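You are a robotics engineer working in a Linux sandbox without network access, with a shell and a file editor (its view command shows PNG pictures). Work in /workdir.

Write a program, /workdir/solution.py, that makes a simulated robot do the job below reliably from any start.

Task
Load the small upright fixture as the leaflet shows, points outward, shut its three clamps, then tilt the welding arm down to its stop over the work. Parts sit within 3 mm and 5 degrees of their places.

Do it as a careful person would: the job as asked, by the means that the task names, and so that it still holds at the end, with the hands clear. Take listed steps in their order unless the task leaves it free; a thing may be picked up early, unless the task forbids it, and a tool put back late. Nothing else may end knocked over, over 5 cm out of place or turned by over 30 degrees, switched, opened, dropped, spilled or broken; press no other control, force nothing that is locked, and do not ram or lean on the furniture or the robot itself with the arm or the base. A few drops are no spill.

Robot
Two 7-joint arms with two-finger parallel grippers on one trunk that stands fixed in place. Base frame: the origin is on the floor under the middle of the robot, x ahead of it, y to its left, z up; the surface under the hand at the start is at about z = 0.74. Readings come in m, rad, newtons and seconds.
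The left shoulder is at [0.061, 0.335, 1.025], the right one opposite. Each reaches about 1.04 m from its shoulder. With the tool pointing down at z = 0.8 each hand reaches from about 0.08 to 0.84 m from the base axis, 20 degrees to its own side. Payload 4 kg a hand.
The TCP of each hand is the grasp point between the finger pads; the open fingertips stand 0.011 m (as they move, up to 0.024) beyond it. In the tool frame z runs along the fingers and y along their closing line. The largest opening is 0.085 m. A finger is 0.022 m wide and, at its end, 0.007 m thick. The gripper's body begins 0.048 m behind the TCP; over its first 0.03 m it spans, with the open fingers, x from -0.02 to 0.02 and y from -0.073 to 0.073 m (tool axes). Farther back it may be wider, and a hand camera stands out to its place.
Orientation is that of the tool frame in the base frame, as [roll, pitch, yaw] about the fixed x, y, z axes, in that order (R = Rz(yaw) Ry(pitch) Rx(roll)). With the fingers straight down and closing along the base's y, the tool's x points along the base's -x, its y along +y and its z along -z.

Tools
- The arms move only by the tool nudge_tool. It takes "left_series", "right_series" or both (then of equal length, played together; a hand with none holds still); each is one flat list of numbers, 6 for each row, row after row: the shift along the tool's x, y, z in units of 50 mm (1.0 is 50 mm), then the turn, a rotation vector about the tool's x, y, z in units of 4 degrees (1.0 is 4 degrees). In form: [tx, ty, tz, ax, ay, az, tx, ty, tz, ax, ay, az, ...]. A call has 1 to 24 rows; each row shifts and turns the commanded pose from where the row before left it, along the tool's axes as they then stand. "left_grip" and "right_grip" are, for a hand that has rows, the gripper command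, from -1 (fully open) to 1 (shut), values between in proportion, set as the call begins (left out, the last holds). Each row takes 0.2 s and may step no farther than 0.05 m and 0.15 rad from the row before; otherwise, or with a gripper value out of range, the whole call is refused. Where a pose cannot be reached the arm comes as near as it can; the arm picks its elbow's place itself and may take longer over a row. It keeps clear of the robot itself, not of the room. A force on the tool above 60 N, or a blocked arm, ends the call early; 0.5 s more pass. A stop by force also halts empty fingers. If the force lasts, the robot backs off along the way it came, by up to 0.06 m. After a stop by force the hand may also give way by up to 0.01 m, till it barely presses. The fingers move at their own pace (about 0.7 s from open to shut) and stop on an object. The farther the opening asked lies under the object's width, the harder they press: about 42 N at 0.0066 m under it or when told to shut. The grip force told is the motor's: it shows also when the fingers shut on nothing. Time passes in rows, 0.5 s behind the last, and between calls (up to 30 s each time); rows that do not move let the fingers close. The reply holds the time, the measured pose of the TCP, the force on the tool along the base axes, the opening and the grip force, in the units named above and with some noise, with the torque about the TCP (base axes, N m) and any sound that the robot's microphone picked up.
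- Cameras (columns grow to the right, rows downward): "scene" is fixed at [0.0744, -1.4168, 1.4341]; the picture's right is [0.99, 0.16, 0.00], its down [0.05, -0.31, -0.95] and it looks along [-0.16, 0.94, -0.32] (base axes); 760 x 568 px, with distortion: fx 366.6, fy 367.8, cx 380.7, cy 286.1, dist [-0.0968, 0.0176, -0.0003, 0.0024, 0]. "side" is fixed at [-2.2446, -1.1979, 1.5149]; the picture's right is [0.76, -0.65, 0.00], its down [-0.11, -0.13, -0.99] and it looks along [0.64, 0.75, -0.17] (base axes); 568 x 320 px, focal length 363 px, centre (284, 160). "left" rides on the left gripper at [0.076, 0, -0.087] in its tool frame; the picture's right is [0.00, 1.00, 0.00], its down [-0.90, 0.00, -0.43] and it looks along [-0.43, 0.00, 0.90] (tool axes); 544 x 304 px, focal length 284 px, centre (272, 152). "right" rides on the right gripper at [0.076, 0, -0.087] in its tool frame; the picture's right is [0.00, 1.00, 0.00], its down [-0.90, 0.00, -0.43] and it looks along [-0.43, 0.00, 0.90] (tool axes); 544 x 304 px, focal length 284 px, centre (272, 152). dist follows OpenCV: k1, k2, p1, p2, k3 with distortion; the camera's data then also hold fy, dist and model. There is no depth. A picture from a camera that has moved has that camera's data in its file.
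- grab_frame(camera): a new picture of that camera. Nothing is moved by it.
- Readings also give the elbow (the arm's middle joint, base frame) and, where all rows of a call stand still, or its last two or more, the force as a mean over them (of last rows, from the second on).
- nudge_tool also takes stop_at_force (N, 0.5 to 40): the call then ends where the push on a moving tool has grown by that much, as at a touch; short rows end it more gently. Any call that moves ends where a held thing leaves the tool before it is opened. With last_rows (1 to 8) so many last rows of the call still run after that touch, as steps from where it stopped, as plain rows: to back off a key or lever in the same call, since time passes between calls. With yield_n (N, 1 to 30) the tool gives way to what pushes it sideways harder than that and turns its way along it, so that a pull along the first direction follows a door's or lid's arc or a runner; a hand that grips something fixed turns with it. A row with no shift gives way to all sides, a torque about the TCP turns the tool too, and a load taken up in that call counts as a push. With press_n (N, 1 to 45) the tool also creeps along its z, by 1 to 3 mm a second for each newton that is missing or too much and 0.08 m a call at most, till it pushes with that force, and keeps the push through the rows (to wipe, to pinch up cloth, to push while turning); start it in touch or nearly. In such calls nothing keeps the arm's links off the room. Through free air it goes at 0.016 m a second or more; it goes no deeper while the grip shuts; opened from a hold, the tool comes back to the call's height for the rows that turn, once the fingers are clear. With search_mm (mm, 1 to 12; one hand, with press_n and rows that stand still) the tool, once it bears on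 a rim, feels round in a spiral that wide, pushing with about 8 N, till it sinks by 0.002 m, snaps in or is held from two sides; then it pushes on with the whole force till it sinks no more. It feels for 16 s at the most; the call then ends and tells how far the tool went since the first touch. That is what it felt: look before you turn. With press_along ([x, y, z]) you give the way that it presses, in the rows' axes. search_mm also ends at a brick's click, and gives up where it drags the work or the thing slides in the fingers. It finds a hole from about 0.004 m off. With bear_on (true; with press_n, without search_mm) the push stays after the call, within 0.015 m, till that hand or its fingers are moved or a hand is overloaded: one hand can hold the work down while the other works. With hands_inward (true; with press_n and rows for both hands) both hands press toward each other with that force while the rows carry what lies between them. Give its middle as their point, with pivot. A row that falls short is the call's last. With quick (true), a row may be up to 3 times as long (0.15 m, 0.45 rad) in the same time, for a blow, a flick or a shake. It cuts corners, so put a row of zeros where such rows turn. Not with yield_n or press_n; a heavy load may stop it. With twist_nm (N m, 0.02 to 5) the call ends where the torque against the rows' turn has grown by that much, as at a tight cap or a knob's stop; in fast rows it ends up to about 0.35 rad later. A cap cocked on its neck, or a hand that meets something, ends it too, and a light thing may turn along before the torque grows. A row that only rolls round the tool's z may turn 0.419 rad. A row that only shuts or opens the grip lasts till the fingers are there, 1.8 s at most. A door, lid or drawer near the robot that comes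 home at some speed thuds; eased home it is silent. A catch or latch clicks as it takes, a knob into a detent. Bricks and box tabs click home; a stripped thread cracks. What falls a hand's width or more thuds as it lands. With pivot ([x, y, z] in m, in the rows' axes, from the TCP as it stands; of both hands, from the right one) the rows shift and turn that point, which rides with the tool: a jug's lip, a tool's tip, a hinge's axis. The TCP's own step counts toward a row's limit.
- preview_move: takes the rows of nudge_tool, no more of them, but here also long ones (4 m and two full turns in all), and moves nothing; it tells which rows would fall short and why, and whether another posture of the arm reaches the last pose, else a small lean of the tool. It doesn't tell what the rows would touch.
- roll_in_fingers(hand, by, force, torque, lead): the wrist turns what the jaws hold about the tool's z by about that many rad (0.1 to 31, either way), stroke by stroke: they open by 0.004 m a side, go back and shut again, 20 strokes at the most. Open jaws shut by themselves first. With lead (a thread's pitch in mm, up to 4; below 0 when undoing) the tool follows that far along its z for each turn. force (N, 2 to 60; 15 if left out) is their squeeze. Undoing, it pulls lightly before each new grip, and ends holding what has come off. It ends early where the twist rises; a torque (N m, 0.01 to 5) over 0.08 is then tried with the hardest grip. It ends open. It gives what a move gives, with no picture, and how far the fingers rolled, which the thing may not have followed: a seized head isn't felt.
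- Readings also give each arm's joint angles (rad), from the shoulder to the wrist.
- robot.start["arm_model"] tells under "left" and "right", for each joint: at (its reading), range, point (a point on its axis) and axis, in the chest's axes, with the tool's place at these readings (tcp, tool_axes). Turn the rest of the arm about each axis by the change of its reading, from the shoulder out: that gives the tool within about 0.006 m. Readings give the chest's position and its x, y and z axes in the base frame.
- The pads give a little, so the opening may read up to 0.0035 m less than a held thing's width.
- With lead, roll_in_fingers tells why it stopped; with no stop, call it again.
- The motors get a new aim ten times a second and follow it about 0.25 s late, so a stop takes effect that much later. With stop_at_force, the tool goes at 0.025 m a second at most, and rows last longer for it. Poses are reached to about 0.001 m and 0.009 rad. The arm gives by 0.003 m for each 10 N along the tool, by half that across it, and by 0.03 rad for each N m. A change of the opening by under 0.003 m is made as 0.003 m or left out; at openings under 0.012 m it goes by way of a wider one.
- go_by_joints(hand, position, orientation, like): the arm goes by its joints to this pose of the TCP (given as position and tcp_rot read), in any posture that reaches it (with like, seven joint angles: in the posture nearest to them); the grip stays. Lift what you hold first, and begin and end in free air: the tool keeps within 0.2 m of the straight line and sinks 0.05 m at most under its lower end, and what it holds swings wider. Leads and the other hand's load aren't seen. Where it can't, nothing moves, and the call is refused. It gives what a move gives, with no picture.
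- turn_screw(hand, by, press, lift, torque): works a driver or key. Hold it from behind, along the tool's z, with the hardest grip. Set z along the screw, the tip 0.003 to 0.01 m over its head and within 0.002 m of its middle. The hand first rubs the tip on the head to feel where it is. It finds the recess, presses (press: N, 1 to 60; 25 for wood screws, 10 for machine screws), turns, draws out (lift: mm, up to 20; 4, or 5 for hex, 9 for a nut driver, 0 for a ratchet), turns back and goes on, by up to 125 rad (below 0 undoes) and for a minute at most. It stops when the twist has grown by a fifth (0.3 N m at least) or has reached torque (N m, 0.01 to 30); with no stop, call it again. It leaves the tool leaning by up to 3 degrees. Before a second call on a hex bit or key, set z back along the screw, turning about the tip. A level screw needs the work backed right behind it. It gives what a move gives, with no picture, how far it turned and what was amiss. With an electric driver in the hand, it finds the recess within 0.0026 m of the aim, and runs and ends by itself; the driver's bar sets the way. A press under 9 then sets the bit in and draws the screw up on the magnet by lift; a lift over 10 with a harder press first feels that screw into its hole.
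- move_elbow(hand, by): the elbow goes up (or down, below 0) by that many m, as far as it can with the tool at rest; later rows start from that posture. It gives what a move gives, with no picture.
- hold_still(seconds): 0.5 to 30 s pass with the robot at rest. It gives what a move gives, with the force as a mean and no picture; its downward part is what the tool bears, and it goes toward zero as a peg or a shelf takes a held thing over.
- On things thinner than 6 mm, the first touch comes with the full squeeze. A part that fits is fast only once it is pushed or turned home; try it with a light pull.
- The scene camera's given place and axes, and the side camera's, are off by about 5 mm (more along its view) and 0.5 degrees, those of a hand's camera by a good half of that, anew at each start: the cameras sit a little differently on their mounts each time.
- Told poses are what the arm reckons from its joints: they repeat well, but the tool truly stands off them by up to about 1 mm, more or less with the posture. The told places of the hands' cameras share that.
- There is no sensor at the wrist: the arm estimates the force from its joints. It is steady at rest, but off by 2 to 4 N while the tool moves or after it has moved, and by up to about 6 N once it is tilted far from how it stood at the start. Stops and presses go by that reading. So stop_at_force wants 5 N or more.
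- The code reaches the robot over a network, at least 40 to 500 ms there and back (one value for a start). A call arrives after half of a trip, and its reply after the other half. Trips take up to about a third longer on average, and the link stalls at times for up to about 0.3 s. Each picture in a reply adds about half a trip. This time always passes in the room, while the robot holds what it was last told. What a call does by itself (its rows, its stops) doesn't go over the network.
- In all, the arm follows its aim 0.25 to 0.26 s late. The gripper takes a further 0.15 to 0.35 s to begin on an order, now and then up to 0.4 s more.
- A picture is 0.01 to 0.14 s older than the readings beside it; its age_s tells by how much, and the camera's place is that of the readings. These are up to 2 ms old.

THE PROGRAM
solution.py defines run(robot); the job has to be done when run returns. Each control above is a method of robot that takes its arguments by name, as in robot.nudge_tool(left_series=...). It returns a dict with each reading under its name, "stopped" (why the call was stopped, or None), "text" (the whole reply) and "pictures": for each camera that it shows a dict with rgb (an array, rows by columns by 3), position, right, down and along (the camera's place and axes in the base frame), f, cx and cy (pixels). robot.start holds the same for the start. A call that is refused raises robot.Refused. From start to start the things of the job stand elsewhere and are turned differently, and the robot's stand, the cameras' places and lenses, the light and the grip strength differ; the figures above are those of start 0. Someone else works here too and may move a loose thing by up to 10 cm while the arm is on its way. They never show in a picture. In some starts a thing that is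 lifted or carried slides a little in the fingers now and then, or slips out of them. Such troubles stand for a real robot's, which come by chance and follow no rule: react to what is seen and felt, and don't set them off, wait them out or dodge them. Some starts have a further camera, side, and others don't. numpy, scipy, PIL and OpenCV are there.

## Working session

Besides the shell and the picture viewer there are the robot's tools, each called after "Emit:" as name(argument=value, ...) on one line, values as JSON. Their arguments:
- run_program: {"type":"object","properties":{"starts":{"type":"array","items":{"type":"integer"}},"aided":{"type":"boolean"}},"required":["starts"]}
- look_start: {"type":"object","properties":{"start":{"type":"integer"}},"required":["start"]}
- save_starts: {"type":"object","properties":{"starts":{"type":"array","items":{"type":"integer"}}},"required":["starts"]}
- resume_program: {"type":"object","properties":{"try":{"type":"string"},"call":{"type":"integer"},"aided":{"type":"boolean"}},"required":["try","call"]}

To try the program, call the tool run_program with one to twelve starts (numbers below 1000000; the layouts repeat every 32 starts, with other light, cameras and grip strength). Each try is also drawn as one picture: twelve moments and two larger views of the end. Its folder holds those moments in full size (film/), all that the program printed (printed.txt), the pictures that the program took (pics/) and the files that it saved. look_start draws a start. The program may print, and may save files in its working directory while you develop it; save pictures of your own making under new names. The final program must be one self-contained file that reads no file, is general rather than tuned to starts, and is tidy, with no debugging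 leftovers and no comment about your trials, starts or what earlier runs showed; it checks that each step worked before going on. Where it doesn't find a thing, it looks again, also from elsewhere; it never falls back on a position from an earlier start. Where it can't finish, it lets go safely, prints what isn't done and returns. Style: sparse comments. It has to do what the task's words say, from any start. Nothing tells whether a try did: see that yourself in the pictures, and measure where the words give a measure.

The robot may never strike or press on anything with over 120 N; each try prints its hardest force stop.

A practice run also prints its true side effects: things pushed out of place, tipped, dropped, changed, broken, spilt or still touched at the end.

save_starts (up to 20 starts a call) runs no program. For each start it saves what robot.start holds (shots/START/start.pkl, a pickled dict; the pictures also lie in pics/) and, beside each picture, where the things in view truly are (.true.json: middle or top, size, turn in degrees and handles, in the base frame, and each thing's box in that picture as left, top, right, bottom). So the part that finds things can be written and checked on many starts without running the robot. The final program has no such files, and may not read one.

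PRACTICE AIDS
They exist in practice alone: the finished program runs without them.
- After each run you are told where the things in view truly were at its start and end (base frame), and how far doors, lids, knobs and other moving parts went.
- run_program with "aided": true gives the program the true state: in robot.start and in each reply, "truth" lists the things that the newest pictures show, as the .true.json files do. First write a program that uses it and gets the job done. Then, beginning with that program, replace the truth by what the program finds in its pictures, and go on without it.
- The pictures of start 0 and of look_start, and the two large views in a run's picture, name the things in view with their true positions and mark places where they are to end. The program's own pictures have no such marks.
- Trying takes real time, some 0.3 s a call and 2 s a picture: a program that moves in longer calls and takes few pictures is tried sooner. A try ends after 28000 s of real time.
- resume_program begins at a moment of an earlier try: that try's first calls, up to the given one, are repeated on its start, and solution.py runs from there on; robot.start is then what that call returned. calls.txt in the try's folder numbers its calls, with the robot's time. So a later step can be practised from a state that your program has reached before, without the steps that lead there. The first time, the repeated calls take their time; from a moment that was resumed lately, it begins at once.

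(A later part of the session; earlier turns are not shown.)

```bash
cd /workdir && wc -l dev/src/*.py dev/*.py && cat dev/src/00* dev/src/10_geom.py dev/src/20_model.py dev/src/25_parts.py
```

```text
   137 dev/src/10_geom.py
    88 dev/src/20_model.py
    74 dev/src/25_parts.py
   192 dev/src/30_arm.py
   176 dev/src/40_see.py
   193 dev/src/50_plan.py
   153 dev/src/60_watch.py
   157 dev/src/65_look.py
   233 dev/src/70_handle.py
   109 dev/src/80_job.py
    35 dev/base0.py
    99 dev/base1.py
    15 dev/build.py
    25 dev/carve.py
    85 dev/fake.py
    49 dev/fingfit.py
   104 dev/fit0.py
    22 dev/fixfit.py
    33 dev/hook.py
    44 dev/kin0.py
     8 dev/lay.py
    15 dev/mont.py
    27 dev/off.py
    23 dev/partfit.py
    11 dev/shots.py
    12 dev/t1.py
    32 dev/t2.py
    49 dev/t3.py
    21 dev/tri.py
    21 dev/truthutil.py
  2242 total
"""Loads the upright fixture, shuts its clamps and tilts the welding arm down.

Lengths are in mm, angles in degrees, poses are 4 x 4 matrices. The world frame is the fixture's:
origin on the bench between the nests, x toward the welding arm, y to the left, z up.
"""
import itertools
from collections import namedtuple
from contextlib import suppress
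from functools import lru_cache

import cv2
import numpy as np
from numpy.linalg import inv, norm
from scipy.spatial import ConvexHull
from scipy.spatial.transform import Rotation


class Setback(Exception):
    """A step did not work out; the job goes on from what a new look shows."""


class NoWay(Setback):
    """No motion was found for a step; nothing has been touched."""


# ---------------------------------------------------------------- geometry

CORNERS = np.array(list(itertools.product((-1., 1.), repeat=3)))


def unit(v):
    return v / np.maximum(norm(v, axis=-1, keepdims=True), 1e-9)


def frame(axes, origin=(0, 0, 0)):
    pose = np.eye(4)
    pose[:3, :3], pose[:3, 3] = axes, origin
    return pose


def shift(x=0., y=0., z=0.):
    return frame(np.eye(3), (x, y, z))


def twist(v):
    return frame(cv2.Rodrigues(np.radians(np.array(v[3:6], float)))[0], v[:3])


def turn(x=0., y=0., z=0.):
    return twist((0, 0, 0, x, y, z))


def about(point, rotation):
    return shift(*point) @ rotation @ inv(shift(*point))


def change(a, b):
    """Shift and rotation vector from pose a to pose b, in a's axes."""
    d = inv(a) @ b
    return np.r_[d[:3, 3], Rotation.from_matrix(d[:3, :3]).as_rotvec(degrees=True)]


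def apart(a, b):
    d = change(a, b)
    return norm(d[:3]), norm(d[3:])


def carry(pose, points):
    return np.asarray(points, float) @ pose[:3, :3].T + pose[:3, 3]


def dense(path, step, angle):
    """The poses along a path, at most step and angle apart."""
    poses = [path[0]]
    for a, b in zip(path, path[1:]):
        d = change(a, b)
        n = max(1, int(np.ceil(max(norm(d[:3]) / step, norm(d[3:]) / angle) - 1e-6)))
        poses += [a @ twist(d * k / n) for k in range(1, n + 1)]
    return np.array(poses)


def box(x0, x1, y0, y1, z0, z1):
    """A box is the matrix that maps the cube CORNERS onto it."""
    low, high = np.array([x0, y0, z0]), np.array([x1, y1, z1])
    return frame(np.diag(np.abs(high - low) / 2), (low + high) / 2)


def rod(a, b, wide, thick=None):
    a, b = np.asarray(a, float), np.asarray(b, float)
    side = unit(np.cross(b - a, (1, 1e-4, 1e-3)))
    rods = np.zeros(a.shape[:-1] + (4, 4))
    rods[..., :3, :] = np.stack([np.cross(side, unit(b - a)) * wide, side * (thick or wide),
                                 (b - a) / 2, (a + b) / 2], -1)
    rods[..., 3, 3] = 1
    return rods


def gaps(boxes, others, reach):
    """For each row of boxes, its least separation from the others, capped at reach."""
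    flat = boxes.reshape(-1, 4, 4)
    size, other_size = np.abs(flat[:, :3, :3]).sum(2) + reach, np.abs(others[:, :3, :3]).sum(2)
    near = np.ones((len(flat), len(others)), bool)
    for k in range(3):
        near &= np.abs(flat[:, k, 3, None] - others[:, k, 3]) < size[:, k, None] + other_size[:, k]
    i, j = np.nonzero(near)
    a, b = flat[i, :3, :3], others[j, :3, :3]
    u, v = unit(a.transpose(0, 2, 1)), unit(b.transpose(0, 2, 1))
    axes = unit(np.concatenate([u, v, np.cross(u[:, :, None], v[:, None]).reshape(-1, 9, 3) + 1e-7], 1))
    between = np.abs(axes @ (flat[i, :3, 3:] - others[j, :3, 3:]))[..., 0]
    least = np.full(len(flat), float(reach))
    np.minimum.at(least, i, (between - np.abs(axes @ a).sum(2) - np.abs(axes @ b).sum(2)).max(1))
    return least.reshape(len(boxes), -1).min(1)


def hidden(points, eye, boxes, skin=0.8):
    """Which points the boxes, shrunk by skin, hide from the eye."""
    to_cube = inv(boxes)
    start = np.einsum('bij,pj->pbi', to_cube[:, :3, :3], points) + to_cube[:, :3, 3]
    ray = to_cube[:, :3, :3] @ eye + to_cube[:, :3, 3] - start + 1e-9
    half = np.maximum(1 - skin / norm(boxes[:, :3, :3], axis=1), 0.2)
    a, b = (-half - start) / ray, (half - start) / ray
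    return (np.minimum(a, b).max(2).clip(0, None) < np.maximum(a, b).min(2).clip(None, 1)).any(1)


def edges_of(vertices, outline=True):
    """A convex solid's edges: two ends, two face normals, and whether each shows as an outline and as a crease."""
    vertices = np.array(vertices, float)
    hull = ConvexHull(vertices)
    normals = hull.equations[:, :3]
    return np.array([[*vertices[np.intersect1d(hull.simplices[i], hull.simplices[j])], normals[i], normals[j],
                      (outline, normals[i] @ normals[j] < 0.5, 0)]
                     for i in range(len(normals)) for j in hull.neighbors[i]
                     if j < i and normals[i] @ normals[j] < 0.999])


def box_edges(boxes):
    return np.concatenate([edges_of(carry(b, CORNERS)) for b in boxes])
# ---------------------------------------------------------------- the hand

DOWN = turn(y=180)
OPEN = 85.


def tip(width):
    """How far the fingertips stand beyond the TCP at an opening."""
    return 23.9 - 0.93 * (56.94 - np.sqrt(57.15 ** 2 - (width / 2 - 4.9) ** 2))


@lru_cache(None)
def hand_boxes(width):
    t, h, k = tip(width), width / 2, width / OPEN
    finger = [box(-11, 11, h, h + 7.5, t - 38, t), box(-11, 11, h, h + 14, t - 38, t - 6),
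              box(-14, 14, h, h + 22, t - 55, t - 38), rod((0, h + 8, t - 45), (0, 13, -80), 20, 6),
              rod((0, h + 17 + 6 * k, t - 48), (0, 55 + 11 * k, -66 - 20 * k), 17, 8)]
    body = [box(-20, 20, -44, 44, -100, -48), box(-52, -30, -19, 19, -117, -80),
            box(35, 66, -6, 6, -122, -98), rod((73.1, 0, -86), (84.8, 0, -106.8), 13.5, 15),
            box(35, 73, -46, 46, -160, -134), box(-25, 25, -55, 55, -195, -155)]
    wrist = [turn(z=a) @ box(-41, 41, -17, 17, -300, -92) for a in (0, 45, 90, 135)]
    return np.array(finger + [turn(z=180) @ b for b in finger] + body + wrist)


# ---------------------------------------------------------------- the fixture

MIRROR = np.diag([1., -1, 1, 1])
NEST_Y, NEST_Z = 75.2, 29.8


def both(boxes):
    return list(boxes) + [MIRROR @ b for b in boxes]


BARS = both([shift(y=NEST_Y) @ turn(z=a) @ box(26.2, 32.2, -18, 18, NEST_Z, 33.2) for a in (0, 90, 180, 270)])
STOPS = both([box(9, 18.9, 57.3, 62.35, 124.5, 178.8)]) + [box(8.4, 18.3, -27.9, 27.9, 69, 84.5)]
PLATES = both([box(-32, 32, NEST_Y - 32, NEST_Y + 32, 25, NEST_Z), box(13.6, 19, 57.4, 167.7, 124.5, 178.4),
               box(19.9, 40.7, 125.2, 145.05, 6.7, 178.3)]) + [
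    box(-39.7, 54.9, -169.9, 169.9, 0, 6.7), box(-89.6, 19, -27.5, 27.5, 64, 69),
    box(56, 155.3, -30.1, 54.8, 0, 5.9)]
FITTINGS = both([box(-9, 14, 113, 160, 136, 168), box(-5, 7, 99, 113, 146, 158),
                 box(-12, 12, NEST_Y - 12, NEST_Y + 12, 6.7, 25)]) + [
    box(-86, -40, -16, 16, 69, 93), box(-40, -23.5, -6, 6, 76, 88), box(-46, -20, -12, 12, 6.7, 64),
    box(105, 145, -14, 44, 5.9, 102)]
FIXTURE = np.array(BARS + STOPS + PLATES + FITTINGS)
FIXTURE_EDGES = box_edges(BARS + STOPS + PLATES)
BENCH = box(-900, 900, -1200, 1200, -100, 0)
BENCH_TOP = (-178, 420, -296, 470)
LEAFLETS = np.array([box(245, 900, -260, 1200, 0, 150), rod((300, 0, 110), (495, 0, 378), 55, 250),
                     box(270, 900, 250, 1200, 0, 330)])


def on_bench(points):
    return ((points[..., :2] > BENCH_TOP[::2]) & (points[..., :2] < BENCH_TOP[1::2])).all(-1)


class Lever:
    """A handle that swings about the z axis of its hinge; its x axis points to the grip when it is open."""

    def __init__(self, name, hinge, radius, travel, boxes):
        self.name, self.hinge, self.radius, self.travel = name, hinge, radius, travel
        self.shape, self.angle = np.array(boxes), 0.

    def pose(self, angle):
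        return self.hinge @ turn(z=angle)

    def grip(self, angle):
        return carry(self.pose(angle), (self.radius, 0, 0))

    def boxes(self):
        return self.pose(self.angle) @ self.shape


def clamp_levers():
    shape = [box(0, 30, -8, 8, -7, 7), box(27, 63, -8.5, 8.5, -8.5, 8.5)]
    left = shift(-3.5, 148.5, 152) @ turn(z=201.7) @ turn(x=180)
    right = shift(-3.5, -148.5, 152) @ turn(z=158.3)
    middle = shift(-73.5, 0, 87) @ turn(x=90) @ turn(z=67.6)
    return [Lever(name + ' clamp', hinge, 45, 98, shape)
            for name, hinge in (('left', left), ('right', right), ('middle', middle))]


def welding_arm():
    hinge = shift(125, 8, 85) @ turn(x=90) @ turn(z=90)
    shape = [box(116, 134, -1, 17, 85, 245), box(108, 142, -9, 25, 236, 270), box(114, 136, -3, 19, 268, 317),
             rod((112, -1, 242), (52, -51, 188), 11), rod((135, 15, 250), (172, 38, 272), 11),
             rod((172, 40, 272), (150, 42, 90), 12)]
    return Lever('welding arm', hinge, 208, 50, inv(hinge) @ np.array(shape))
# ---------------------------------------------------------------- the parts

class Kind:
    """A part's shape, its symmetries, the ways it can rest on the bench and the ways to take hold of it."""

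    def __init__(self, name, width, solids, boxes, symmetries, rests, grasps, core=None):
        self.name, self.width, self.solids = name, width, [np.array(s, float) for s in solids]
        self.edges = np.concatenate([edges_of(s) for s in solids])
        if core is not None:
            creases = edges_of(core, outline=False)
            self.edges = np.concatenate([self.edges, creases[norm(creases[:, 0] - creases[:, 1], axis=1) > 50]])
        self.points = np.concatenate(self.solids)
        self.middle = (self.points.min(0) + self.points.max(0)) / 2
        self.boxes, self.symmetries, self.rests = np.array(boxes), symmetries, rests
        self.grasps = [(cost, pose @ shift(z=-tip(width))) for cost, pose in grasps]


class Part:
    def __init__(self, kind, pose):
        self.kind, self.pose, self.slot, self.sure = kind, pose, None, False

    @property
    def middle(self):
        return carry(self.pose, self.kind.middle)

    def boxes(self):
        return self.pose @ self.kind.boxes


def square(half, z):
    return [(a * half, b * half, z) for a in (-1, 1) for b in (-1, 1)]


def rounded(half, cut):
    return [(a * u, b * v) for a in (-1, 1) for b in (-1, 1) for u, v in {(half, half - cut), (half - cut, half)}]


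def corner_rise(lean):
    """How far the middle of a leaning fingertip stands above its lowest corner."""
    return 11 * abs(np.sin(np.radians(lean)))


def foot_kind():
    grasps = [(abs(lean) / 100, shift(lean / 8, 0, 6.8 + corner_rise(lean)) @ turn(y=-lean) @ DOWN)
              for lean in (-28, -14, 0, 14, 22, 28, 34)]
    return Kind('foot', 18.4, [square(25, 0) + square(25, 5), square(9.2, 5) + square(9.2, 18.7) + square(7, 22)],
                [box(-25, 25, -25, 25, 0, 5), box(-9.2, 9.2, -9.2, 9.2, 5, 22)],
                [turn(z=a) for a in (0, 90, 180, 270)], [np.eye(4)], grasps)


def upright_kind():
    solid, core = ([(x, y, z) for x, y in section for z in (0, 172.5 + y)] for section in (rounded(12.5, 1.6), rounded(11.7, 0)))
    grasps = [(abs(lean) / 60, turn(z=a) @ shift(lean / 8 - 6, 0, 138) @ turn(y=-lean) @ DOWN)
              for a in (0, 180) for lean in (0, 12, 24)]
    for a, lean, z, flip in itertools.product((0, 90, 180, 270), (50, 62, 75, 90), (55, 80, 105, 130), (0, 180)):
        grasps.append((abs(z - 105) / 60 + abs(lean - 62) / 80 + flip / 600, turn(z=a)
                       @ shift(10 - corner_rise(90 - lean), 0, z) @ turn(y=-lean) @ DOWN @ turn(z=flip)))
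    lying = [turn(z=b) @ shift(-86, 0, 12.5) @ turn(y=90) @ turn(z=a) for a in (0, 180, 90, 270) for b in (0, 180)]
    return Kind('upright', 25, [solid], [box(-12.5, 12.5, -12.5, 12.5, 0, 160), box(-12.5, 12.5, -5, 12.5, 160, 173),
                                         box(-12.5, 12.5, 4, 12.5, 173, 185)], [np.eye(4)], lying, grasps, core)


def cross_kind():
    solid, core = ([(x, y, z) for x, z in section for y in (-62, 62)] for section in (rounded(10, 1.4), rounded(9.3, 0)))
    grasps = [(abs(y) / 100 + abs(lean) / 60 + (z > -5) * 0.2,
               shift(0, y, z + corner_rise(lean)) @ turn(x=lean) @ turn(z=90) @ DOWN)
              for y in (-50, -40, -32, -24, 0, 24, 36, 50) for lean in (-30, -15, -8, 0, 8, 15, 30) for z in (-7.5, -2)]
    return Kind('cross tube', 20, [solid], [box(-10, 10, -62, 62, -10, 10)],
                [turn(y=a) @ turn(z=b) for a in (0, 90, 180, 270) for b in (0, 180)],
                [shift(z=10) @ turn(z=90)], grasps, core)


FOOT, UPRIGHT, CROSS = foot_kind(), upright_kind(), cross_kind()
PAD_EDGES = box_edges(both([box(-9.3, 9.3, 42.55, 43.9, -26.3, 10.6), box(-11, 11, 43.85, 49.5, -25.4, 8.3)]))cat: 'dev/src/00*': No such file or directory
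```

```bash
cd /workdir && cat dev/src/30_arm.py dev/src/50_plan.py
```

```text
# ---------------------------------------------------------------- the arms

STAND = np.array([box(-45, 45, -45, 45, 740, 1700), box(-160, 150, -450, 450, 640, 745)]
                 + both([box(10, 110, 285, 385, 740, 1000)]))


class Chain:
    """An arm's kinematics in the robot's base frame; joint angles are in rad."""

    def __init__(self, start, name):
        model, chest = start['arm_model'][name], np.array(start['chest position'])
        self.home, self.range = np.array(model['at']), np.array(model['range'])
        self.points, self.axes = (np.array(model['point']) + chest) * 1000, unit(np.array(model['axis']))
        self.tool = frame(Rotation.from_matrix(np.transpose(model['tool_axes'])).as_matrix(),
                          (model['tcp'] + chest) * 1000)
        self.skew = np.array([np.cross(np.eye(3), axis) for axis in self.axes])
        self.straight, points, axes = (a[0] for a in self.forward(np.zeros((1, 7))))
        self.signs = np.sign(np.where(np.arange(7) % 2, axes[:, 1], axes[:, 2]))
        self.shoulder = points[1]
        self.lengths = np.diff(np.r_[points[1::2, 2], self.straight[2, 3]])

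    def forward(self, q):
        """Tool poses, joint points and joint axes for rows of joint angles."""
        d = (q - self.home)[..., None, None]
        links = np.tile(np.eye(4), q.shape + (1, 1))
        links[..., :3, :3] += np.sin(d) * self.skew + (1 - np.cos(d)) * (self.skew @ self.skew)
        links[..., :3, 3] = self.points - (links[..., :3, :3] @ self.points[..., None])[..., 0]
        for k in range(1, 7):
            links[:, k] = links[:, k - 1] @ links[:, k]
        points = (links[..., :3, :3] @ self.points[..., None])[..., 0] + links[..., :3, 3]
        return links[:, 6] @ self.tool, points, (links[..., :3, :3] @ self.axes[..., None])[..., 0]

    def follow(self, q, poses):
        """Joint paths of least motion from each posture in q through the poses, and their worst misses."""
        paths, worst = [], np.zeros(len(q))
        for pose in poses:
            for _ in range(2):
                tool, points, axes = self.forward(q)
                jacobian = np.concatenate([np.cross(axes, tool[:, None, :3, 3] - points) / 1000, axes], 2)
                spin = np.cross(tool[:, :3, :3], pose[:3, :3], axisa=1, axisb=0).sum(1) / 2
                miss = np.c_[(pose[:3, 3] - tool[:, :3, 3]) / 1000, spin]
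                square = jacobian.transpose(0, 2, 1) @ jacobian + 1e-5 * np.eye(6)
                q = q + (jacobian @ np.linalg.solve(square, miss[..., None]))[..., 0]
            paths.append(q)
            worst = np.maximum(worst, norm(miss, axis=1))
        return np.stack(paths, 1), worst

    def span(self, poses):
        """Distances from the shoulder to the wrist."""
        return norm(poses[..., :3, 3] - self.lengths[2] * poses[..., :3, 2] - self.shoulder, axis=-1)

    def postures(self, pose):
        """Postures with the elbow up that come close to a pose."""
        def euler(m):
            a, b = np.arctan2(m[1, 2], m[0, 2]), np.arccos(np.clip(m[2, 2], -1, 1))
            c = np.arctan2(m[2, 1], -m[2, 0])
            return (a, b, c), (a + np.pi, -b, c + np.pi)

        upper, fore, hand = self.lengths
        wrist = pose[:3, 3] - hand * pose[:3, 2] - self.shoulder
        span, way = min(norm(wrist), upper + fore - 1), unit(wrist)
        bend = np.arccos(np.clip((span ** 2 - upper ** 2 - fore ** 2) / (2 * upper * fore), -1, 1))
        lift = np.arctan2(fore * np.sin(bend), upper + fore * np.cos(bend))
        up, found = unit((0, 0, 1) - way * way[2]), []
        for swivel in np.radians(np.arange(-72, 73, 18)):
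            z = np.cos(lift) * way + np.sin(lift) * (np.cos(swivel) * up + np.sin(swivel) * np.cross(way, up))
            x = unit(way - z * (way @ z))
            axes = np.c_[x, np.cross(z, x), z]
            rest = (axes @ turn(y=np.degrees(bend))[:3, :3]).T @ pose[:3, :3] @ self.straight[:3, :3].T
            found += [np.r_[a, bend, b] * self.signs for a in euler(axes) for b in euler(rest)]
        q = (np.array(found) + np.pi) % (2 * np.pi) - np.pi
        return q[self.margin(q) > 0.05]

    def margin(self, q):
        return np.minimum(q - self.range[:, 0], self.range[:, 1] - q).min(-1)


class Arm:
    """One arm with its gripper and camera. 'told' poses are in the robot's frame, 'base' maps them to the world."""

    def __init__(self, robot, name, readings):
        self.robot, self.name, self.readings = robot, name, readings
        self.side = 1 if name == 'left' else -1
        self.chain = Chain(robot.start, name)
        self.base = self.mean_base = shift(-500, 0, -740)
        self.aim = self.told
        self.mount = inv(self.told) @ camera_pose(robot.start['pictures'][name])
        self.lens, self.wood = np.zeros(7), None
        self.calibrated = self.parked = False
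        self.load = self.hold = None

    def read(self, key):
        return np.array(self.readings[f'{self.name}_{key}'], float)

    @property
    def told(self):
        return frame(Rotation.from_euler('xyz', self.read('tcp_rot')).as_matrix(), self.read('position') * 1000)

    @property
    def tool(self):
        return self.base @ self.told

    @property
    def joints(self):
        return self.read('joint angles')

    @property
    def width(self):
        return float(self.read('opening') * 1000)

    @property
    def force(self):
        return self.base[:3, :3] @ self.read('wrist_force')

    def boxes(self):
        hand = hand_boxes(round(self.width))
        return hand if self.load is None else np.concatenate([hand, self.hold @ self.load.kind.boxes])

    def links(self, q):
        """Tool poses and the boxes of upper arm and forearm, in the world."""
        tools, points, _ = self.chain.forward(q)
        shoulder, elbow, wrist = points[:, 1], points[:, 3], points[:, 5]
        links = np.stack([rod(shoulder + 0.3 * (elbow - shoulder), elbow + 45 * unit(elbow - shoulder), 50),
                          rod(elbow, wrist + 45 * unit(wrist - elbow), 48)], 1)
        return self.base @ tools, self.base @ links

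    def call(self, control, **arguments):
        try:
            reply = getattr(self.robot, control)(**arguments)
        except self.robot.Refused as refusal:
            raise Setback(f'{control} was refused: {refusal}')
        self.readings.update(reply)
        if self.load is not None:
            self.load.pose = self.tool @ self.hold
        log_call(self, control, arguments, reply)  # DEV
        return reply

    def play(self, poses, **options):
        """Sends told poses as rows; returns why the motion ended early, if it did."""
        for first in range(0, len(poses), 24):
            path = [self.aim, *poses[first:first + 24]]
            rows = [change(a, b) / (50, 50, 50, 4, 4, 4) for a, b in zip(path, path[1:])]
            reply = self.call('nudge_tool', **{self.name + '_series': np.ravel(rows).tolist()}, **options)
            distance, angle = apart(path[-1], self.told)
            trouble = reply['stopped'] or ('out of reach' if 'out of reach' in reply['text'] or distance > 20 else None)
            astray = (distance > 2.5 or angle > 1.2) and norm(self.force) < 7
            self.aim = self.told if trouble or astray else path[-1]
            if trouble:
                return trouble
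        return None

    def move(self, path, step=30., touch=None, trim=False):
        """Moves through world poses. touch: force that ends it; trim: makes up for the present tracking error."""
        self.parked = False
        to_told = (self.aim @ inv(self.told) if trim else np.eye(4)) @ inv(self.base)
        poses = [self.aim]
        for pose in path:
            poses += list(dense([poses[-1], to_told @ pose], step, min(7, 1 + step / 4))[1:])
            if touch is None:
                poses.append(poses[-1])
        return self.play(poses[1:], **({} if touch is None else {'stop_at_force': touch}))

    def go(self, path, **options):
        trouble = self.move(path, **options)
        self.mind_load(trouble)
        if trouble:
            raise Setback(trouble)

    def mind_load(self, trouble=None):
        if self.load is not None and self.width < self.load.kind.width - 6:
            raise Setback(f'the {self.load.kind.name} slipped out')

    def swing(self, q):
        self.parked = False
        pose = self.chain.forward(q[None])[0][0]
        reply = self.call('go_by_joints', hand=self.name, position=(pose[:3, 3] / 1000).tolist(), like=q.tolist(),
                          orientation=Rotation.from_matrix(pose[:3, :3]).as_euler('xyz').tolist())
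        self.aim = pose if apart(pose, self.told)[0] < 5 else self.told
        if reply['stopped']:
            raise Setback(reply['stopped'])

    def grip(self, width):
        command = float(np.clip(1 - 2 * width / OPEN, -1, 1))
        self.call('nudge_tool', **{self.name + '_series': [0.] * 30, self.name + '_grip': command})

    def rest(self):
        self.call('hold_still', seconds=0.5)


def camera_pose(picture):
    axes = np.c_[picture['right'], picture['down'], picture['along']]
    return frame(Rotation.from_matrix(axes).as_matrix(), np.array(picture['position']) * 1000)
# ---------------------------------------------------------------- getting about

class Cell:
    """The two arms and what is in their way. One arm works at a time, the other waits at its side."""

    def __init__(self, robot):
        readings = dict(robot.start)
        self.robot = robot
        self.arms = [Arm(robot, name, readings) for name in ('right', 'left')]
        self.clamps, self.welder = clamp_levers(), welding_arm()
        self.parts, self.clutter = [], np.zeros((0, 4, 4))
        self.random = np.random.default_rng(0)

    def other(self, arm):
        return self.arms[arm is self.arms[0]]

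    def things(self, but=()):
        held = [arm.load for arm in self.arms]
        movable = [t for t in (*self.clamps, self.welder, *self.parts) if t not in but and t not in held]
        return np.concatenate([FIXTURE] + [thing.boxes() for thing in movable])

    def obstacles(self, but=()):
        return np.concatenate([self.things(but), LEAFLETS, self.clutter, [BENCH]])

    def robot_boxes(self, arm, planning=False):
        """The stand, and the other arm unless it is yet to make way."""
        other = self.other(arm)
        if planning and not other.parked:
            return arm.base @ STAND
        tools, links = other.links(other.joints[None])
        return np.concatenate([arm.base @ STAND, links[0], tools[0] @ other.boxes()])

    def strain(self, arm, q, poses, planning=False):
        """How awkward it is to follow dense poses from each posture in q; infinite where it cannot be done."""
        if not len(q):
            return np.zeros(0)
        paths, miss = arm.chain.follow(q, inv(arm.base) @ poses)
        margin = arm.chain.margin(paths).min(1)
        bend, flex = paths[..., 3].min(1), np.abs(paths[..., 5]).min(1)
        jerk = np.abs(np.diff(paths, axis=1, prepend=q[:, None])).max((1, 2))
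        cost = 6 * np.maximum(0, 0.35 - margin) + 4 * np.maximum(0, 0.6 - bend) + 2 * np.maximum(0, 0.3 - flex)
        cost[(miss > 0.012) | (margin < 0.07) | (bend < 0.3) | (jerk > 0.5)] = np.inf
        boxes = np.concatenate([self.obstacles(), self.robot_boxes(arm, planning)])
        for k in np.flatnonzero(np.isfinite(cost)):
            links = arm.links(paths[k, ::-2])[1]
            gap = gaps(links, boxes, 50).min()
            droop = (links[:, 1, 2, 2] / norm(links[:, 1, :3, 2], axis=1)).max()
            cost[k] += np.inf if gap < 10 else (50 - gap) / 40 + max(0, droop - 0.3)
        return cost

    @staticmethod
    def in_reach(arm, poses):
        span = arm.chain.span(inv(arm.base) @ poses)
        return (255 < span.min() and span.max() < 727
                and gaps(poses[:, None] @ hand_boxes(40), arm.base @ STAND, 15).min() >= 14)

    def postures(self, arm, path, planning=False):
        """Postures from which the arm can follow a path, the best first, with their costs."""
        poses = dense(path, 45, 10)
        if not self.in_reach(arm, poses):
            return []
        q = arm.chain.postures(inv(arm.base) @ poses[0])
        cost = self.strain(arm, q, poses, planning) + 0.08 * np.abs(q - arm.joints).sum(1)
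        cost += 0.6 * (np.abs(q[:, [0, 2]]) > 1.8).any(1) + 0.2 * np.abs(q[:, 2])
        return [(cost[k], q[k]) for k in np.argsort(cost) if np.isfinite(cost[k])]

    def routes(self, arm, start, goal, boxes, planning=False):
        """Ways for the hand's boxes from one pose to another, low and roomy ones first."""
        obstacles = np.concatenate([self.obstacles(), self.robot_boxes(arm, planning)])
        least = min(4, gaps(np.array([start, goal])[:, None] @ boxes, obstacles, 9).min() - 1)
        loaded = len(boxes) > len(hand_boxes(0))
        low = min(start[2, 3], goal[2, 3])

        def at(pose, z, x=None):
            return frame(pose[:3, :3], (pose[0, 3] if x is None else min(x, pose[0, 3]), pose[1, 3], max(z, pose[2, 3])))

        options = [[start, goal]]
        for z in low + np.array([0, 25, 60, 110, 170, 240, 320, 400]):
            if z <= max(low, 520):
                options.append([start, at(start, z), at(goal, z), goal])
                for x in (-85, -130):
                    options.append([start, at(start, z), at(start, z, x), at(goal, z, x), at(goal, z), goal])
                    options.append([start, at(start, 0, x), at(start, z, x), at(goal, z), goal])
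                    options.append([start, at(start, z), at(goal, z, x), at(goal, 0, x), goal])
        scored = []
        for option in options:
            route = [option[0]] + [b for a, b in zip(option, option[1:]) if np.abs(a - b).max() > 1e-3]
            length = sum(apart(a, b)[0] for a, b in zip(route, route[1:]))
            cost = length / 400 + 0.05 * len(route) + loaded * (max(p[2, 3] for p in route) - low) / 120
            scored.append((cost, route))
        found = []
        for cost, route in sorted(scored, key=lambda item: item[0]):
            if len(found) > 3 and cost > found[0][0]:
                break
            if gaps(dense(route, 60, 20)[:, None] @ boxes, obstacles, least + 1).min() < least:
                continue
            gap = gaps(dense(route, 10, 3)[:, None] @ boxes, obstacles, 22)
            if gap.min() >= least:
                found.append((cost + 0.25 * ((1 - gap / 22) ** 2).sum(), route))
                found.sort(key=lambda item: item[0])
        return [route for _, route in found]

    def drive(self, arm, route):
        """Follows a route, feeling its way wherever it runs close to something."""
        obstacles = self.obstacles()[:-1]
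        legs = [(b, gaps(dense([a, b], 10, 3)[:, None] @ arm.boxes(), obstacles, 12).min() < 10)
                for a, b in zip(route, route[1:]) if max(apart(a, b)) > 0.1]
        for tight, group in itertools.groupby(legs, key=lambda leg: leg[1]):
            path = [pose for pose, _ in group]
            if tight:
                arm.go(path, step=10, touch=16)
            else:
                arm.go(path, step=32 if arm.load is None else 20)

    def travel(self, arm, path, then=()):
        """Brings the tool to the start of a path, in a posture that can follow it and, if possible, 'then' too."""
        self.park(self.other(arm))
        self.arrive(arm, path, then)

    def arrive(self, arm, path, then=()):
        routes = self.routes(arm, arm.tool, path[0], arm.boxes())
        for ahead in ([*path, *then], path)[not len(then):]:
            postures = self.postures(arm, ahead)
            if not postures:
                continue
            for route in routes[:5]:
                if self.strain(arm, arm.joints[None], dense(route + list(ahead[1:]), 30, 7))[0] < postures[0][0] + 0.8:
                    return self.drive(arm, route)
            if self.change_posture(arm, ahead):
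                return None
        raise NoWay('no way to the next pose')

    def change_posture(self, arm, path):
        """Rises into free air, swings the joints over to above the start of the path and comes down to it."""
        obstacles, boxes = np.concatenate([self.obstacles(), self.robot_boxes(arm)]), arm.boxes()

        def exits(pose):
            least = min(4, gaps((pose @ boxes)[None], obstacles, 9)[0] - 1)
            steps = itertools.product((0, -70, -140, 70), (0, -100, 100, -200, 200), (0, 60, 120, 200, 280))
            for (x, y, z), needed in ((step, needed) for step, needed in sorted(
                    itertools.product(steps, (55, 25)), key=lambda o: norm(o[0]) + 8 * (55 - o[1]))):
                end = shift(x, y, z) @ pose
                if gaps((end @ boxes)[None], obstacles, 60)[0] >= needed and self.in_reach(arm, end[None]):
                    ways = ([pose, end], [pose, shift(z=z) @ pose, end], [pose, shift(x, y) @ pose, end])
                    yield from itertools.islice((way for way in ways if gaps(
                        dense(way, 10, 3)[:, None] @ boxes, obstacles, 9).min() >= least), 1)

        for way_out in itertools.islice((way for way in exits(arm.tool) if self.can_follow(arm, way)), 2):
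            q = arm.chain.follow(arm.joints[None], inv(arm.base) @ dense(way_out, 30, 7))[0][0, -1]
            for way_in in itertools.islice(exits(path[0]), 6):
                for _, goal in self.postures(arm, way_in[::-1] + list(path[1:]))[:2]:
                    stops = self.joint_path(arm, q, goal, obstacles)
                    if stops is not None:
                        self.drive(arm, way_out)
                        for stop in stops:
                            arm.swing(stop)
                        self.drive(arm, way_in[::-1])
                        return True
        return False

    def can_follow(self, arm, path):
        paths, miss = arm.chain.follow(arm.joints[None], inv(arm.base) @ dense(path, 30, 7))
        return miss[0] < 0.012 and arm.chain.margin(paths).min() >= min(0.03, arm.chain.margin(arm.joints) - 0.01)

    def joint_path(self, arm, start, goal, obstacles):
        """Stops along a free way in joint space, by one or two random postures if the straight one is blocked."""
        def line(a, b, step):
            return np.linspace(a, b, 2 + int((np.abs(b - a) * (1, 1, 1, 1, 1, 1, 0.4)).max() / step))

        def clearance(q):
            tools, links = arm.links(q)
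            if (inv(arm.base) @ tools)[:, 0, 3].min() < -50:
                return -1
            return min(gaps(tools[:, None] @ arm.boxes(), obstacles, 45).min(), gaps(links, obstacles, 20).min() + 25)

        needed = min(35, clearance(np.array([start, goal])) - 6)

        def free(q):
            return clearance(q) >= max(needed, 15)

        for attempt in range(120):
            count = min(attempt, 1 + attempt % 2)
            between = np.linspace(start, goal, count + 2)[1:-1] + self.random.normal(0, 0.25 + attempt / 150, (count, 7))
            stops = [start, *np.clip(between, arm.chain.range[:, 0] + 0.15, arm.chain.range[:, 1] - 0.15), goal]
            legs = list(zip(stops, stops[1:]))
            if all(free(line(a, b, step)) for step in (0.3, 0.04) for a, b in legs):
                return [q for a, b in legs for q in line(a, b, 0.8)[1:]]
        return None

    def park(self, arm):
        if not arm.parked:
            self.arrive(arm, [arm.base @ shift(230, arm.side * 680, 1200) @ turn(z=arm.side * 35) @ DOWN])
            arm.parked = True
```

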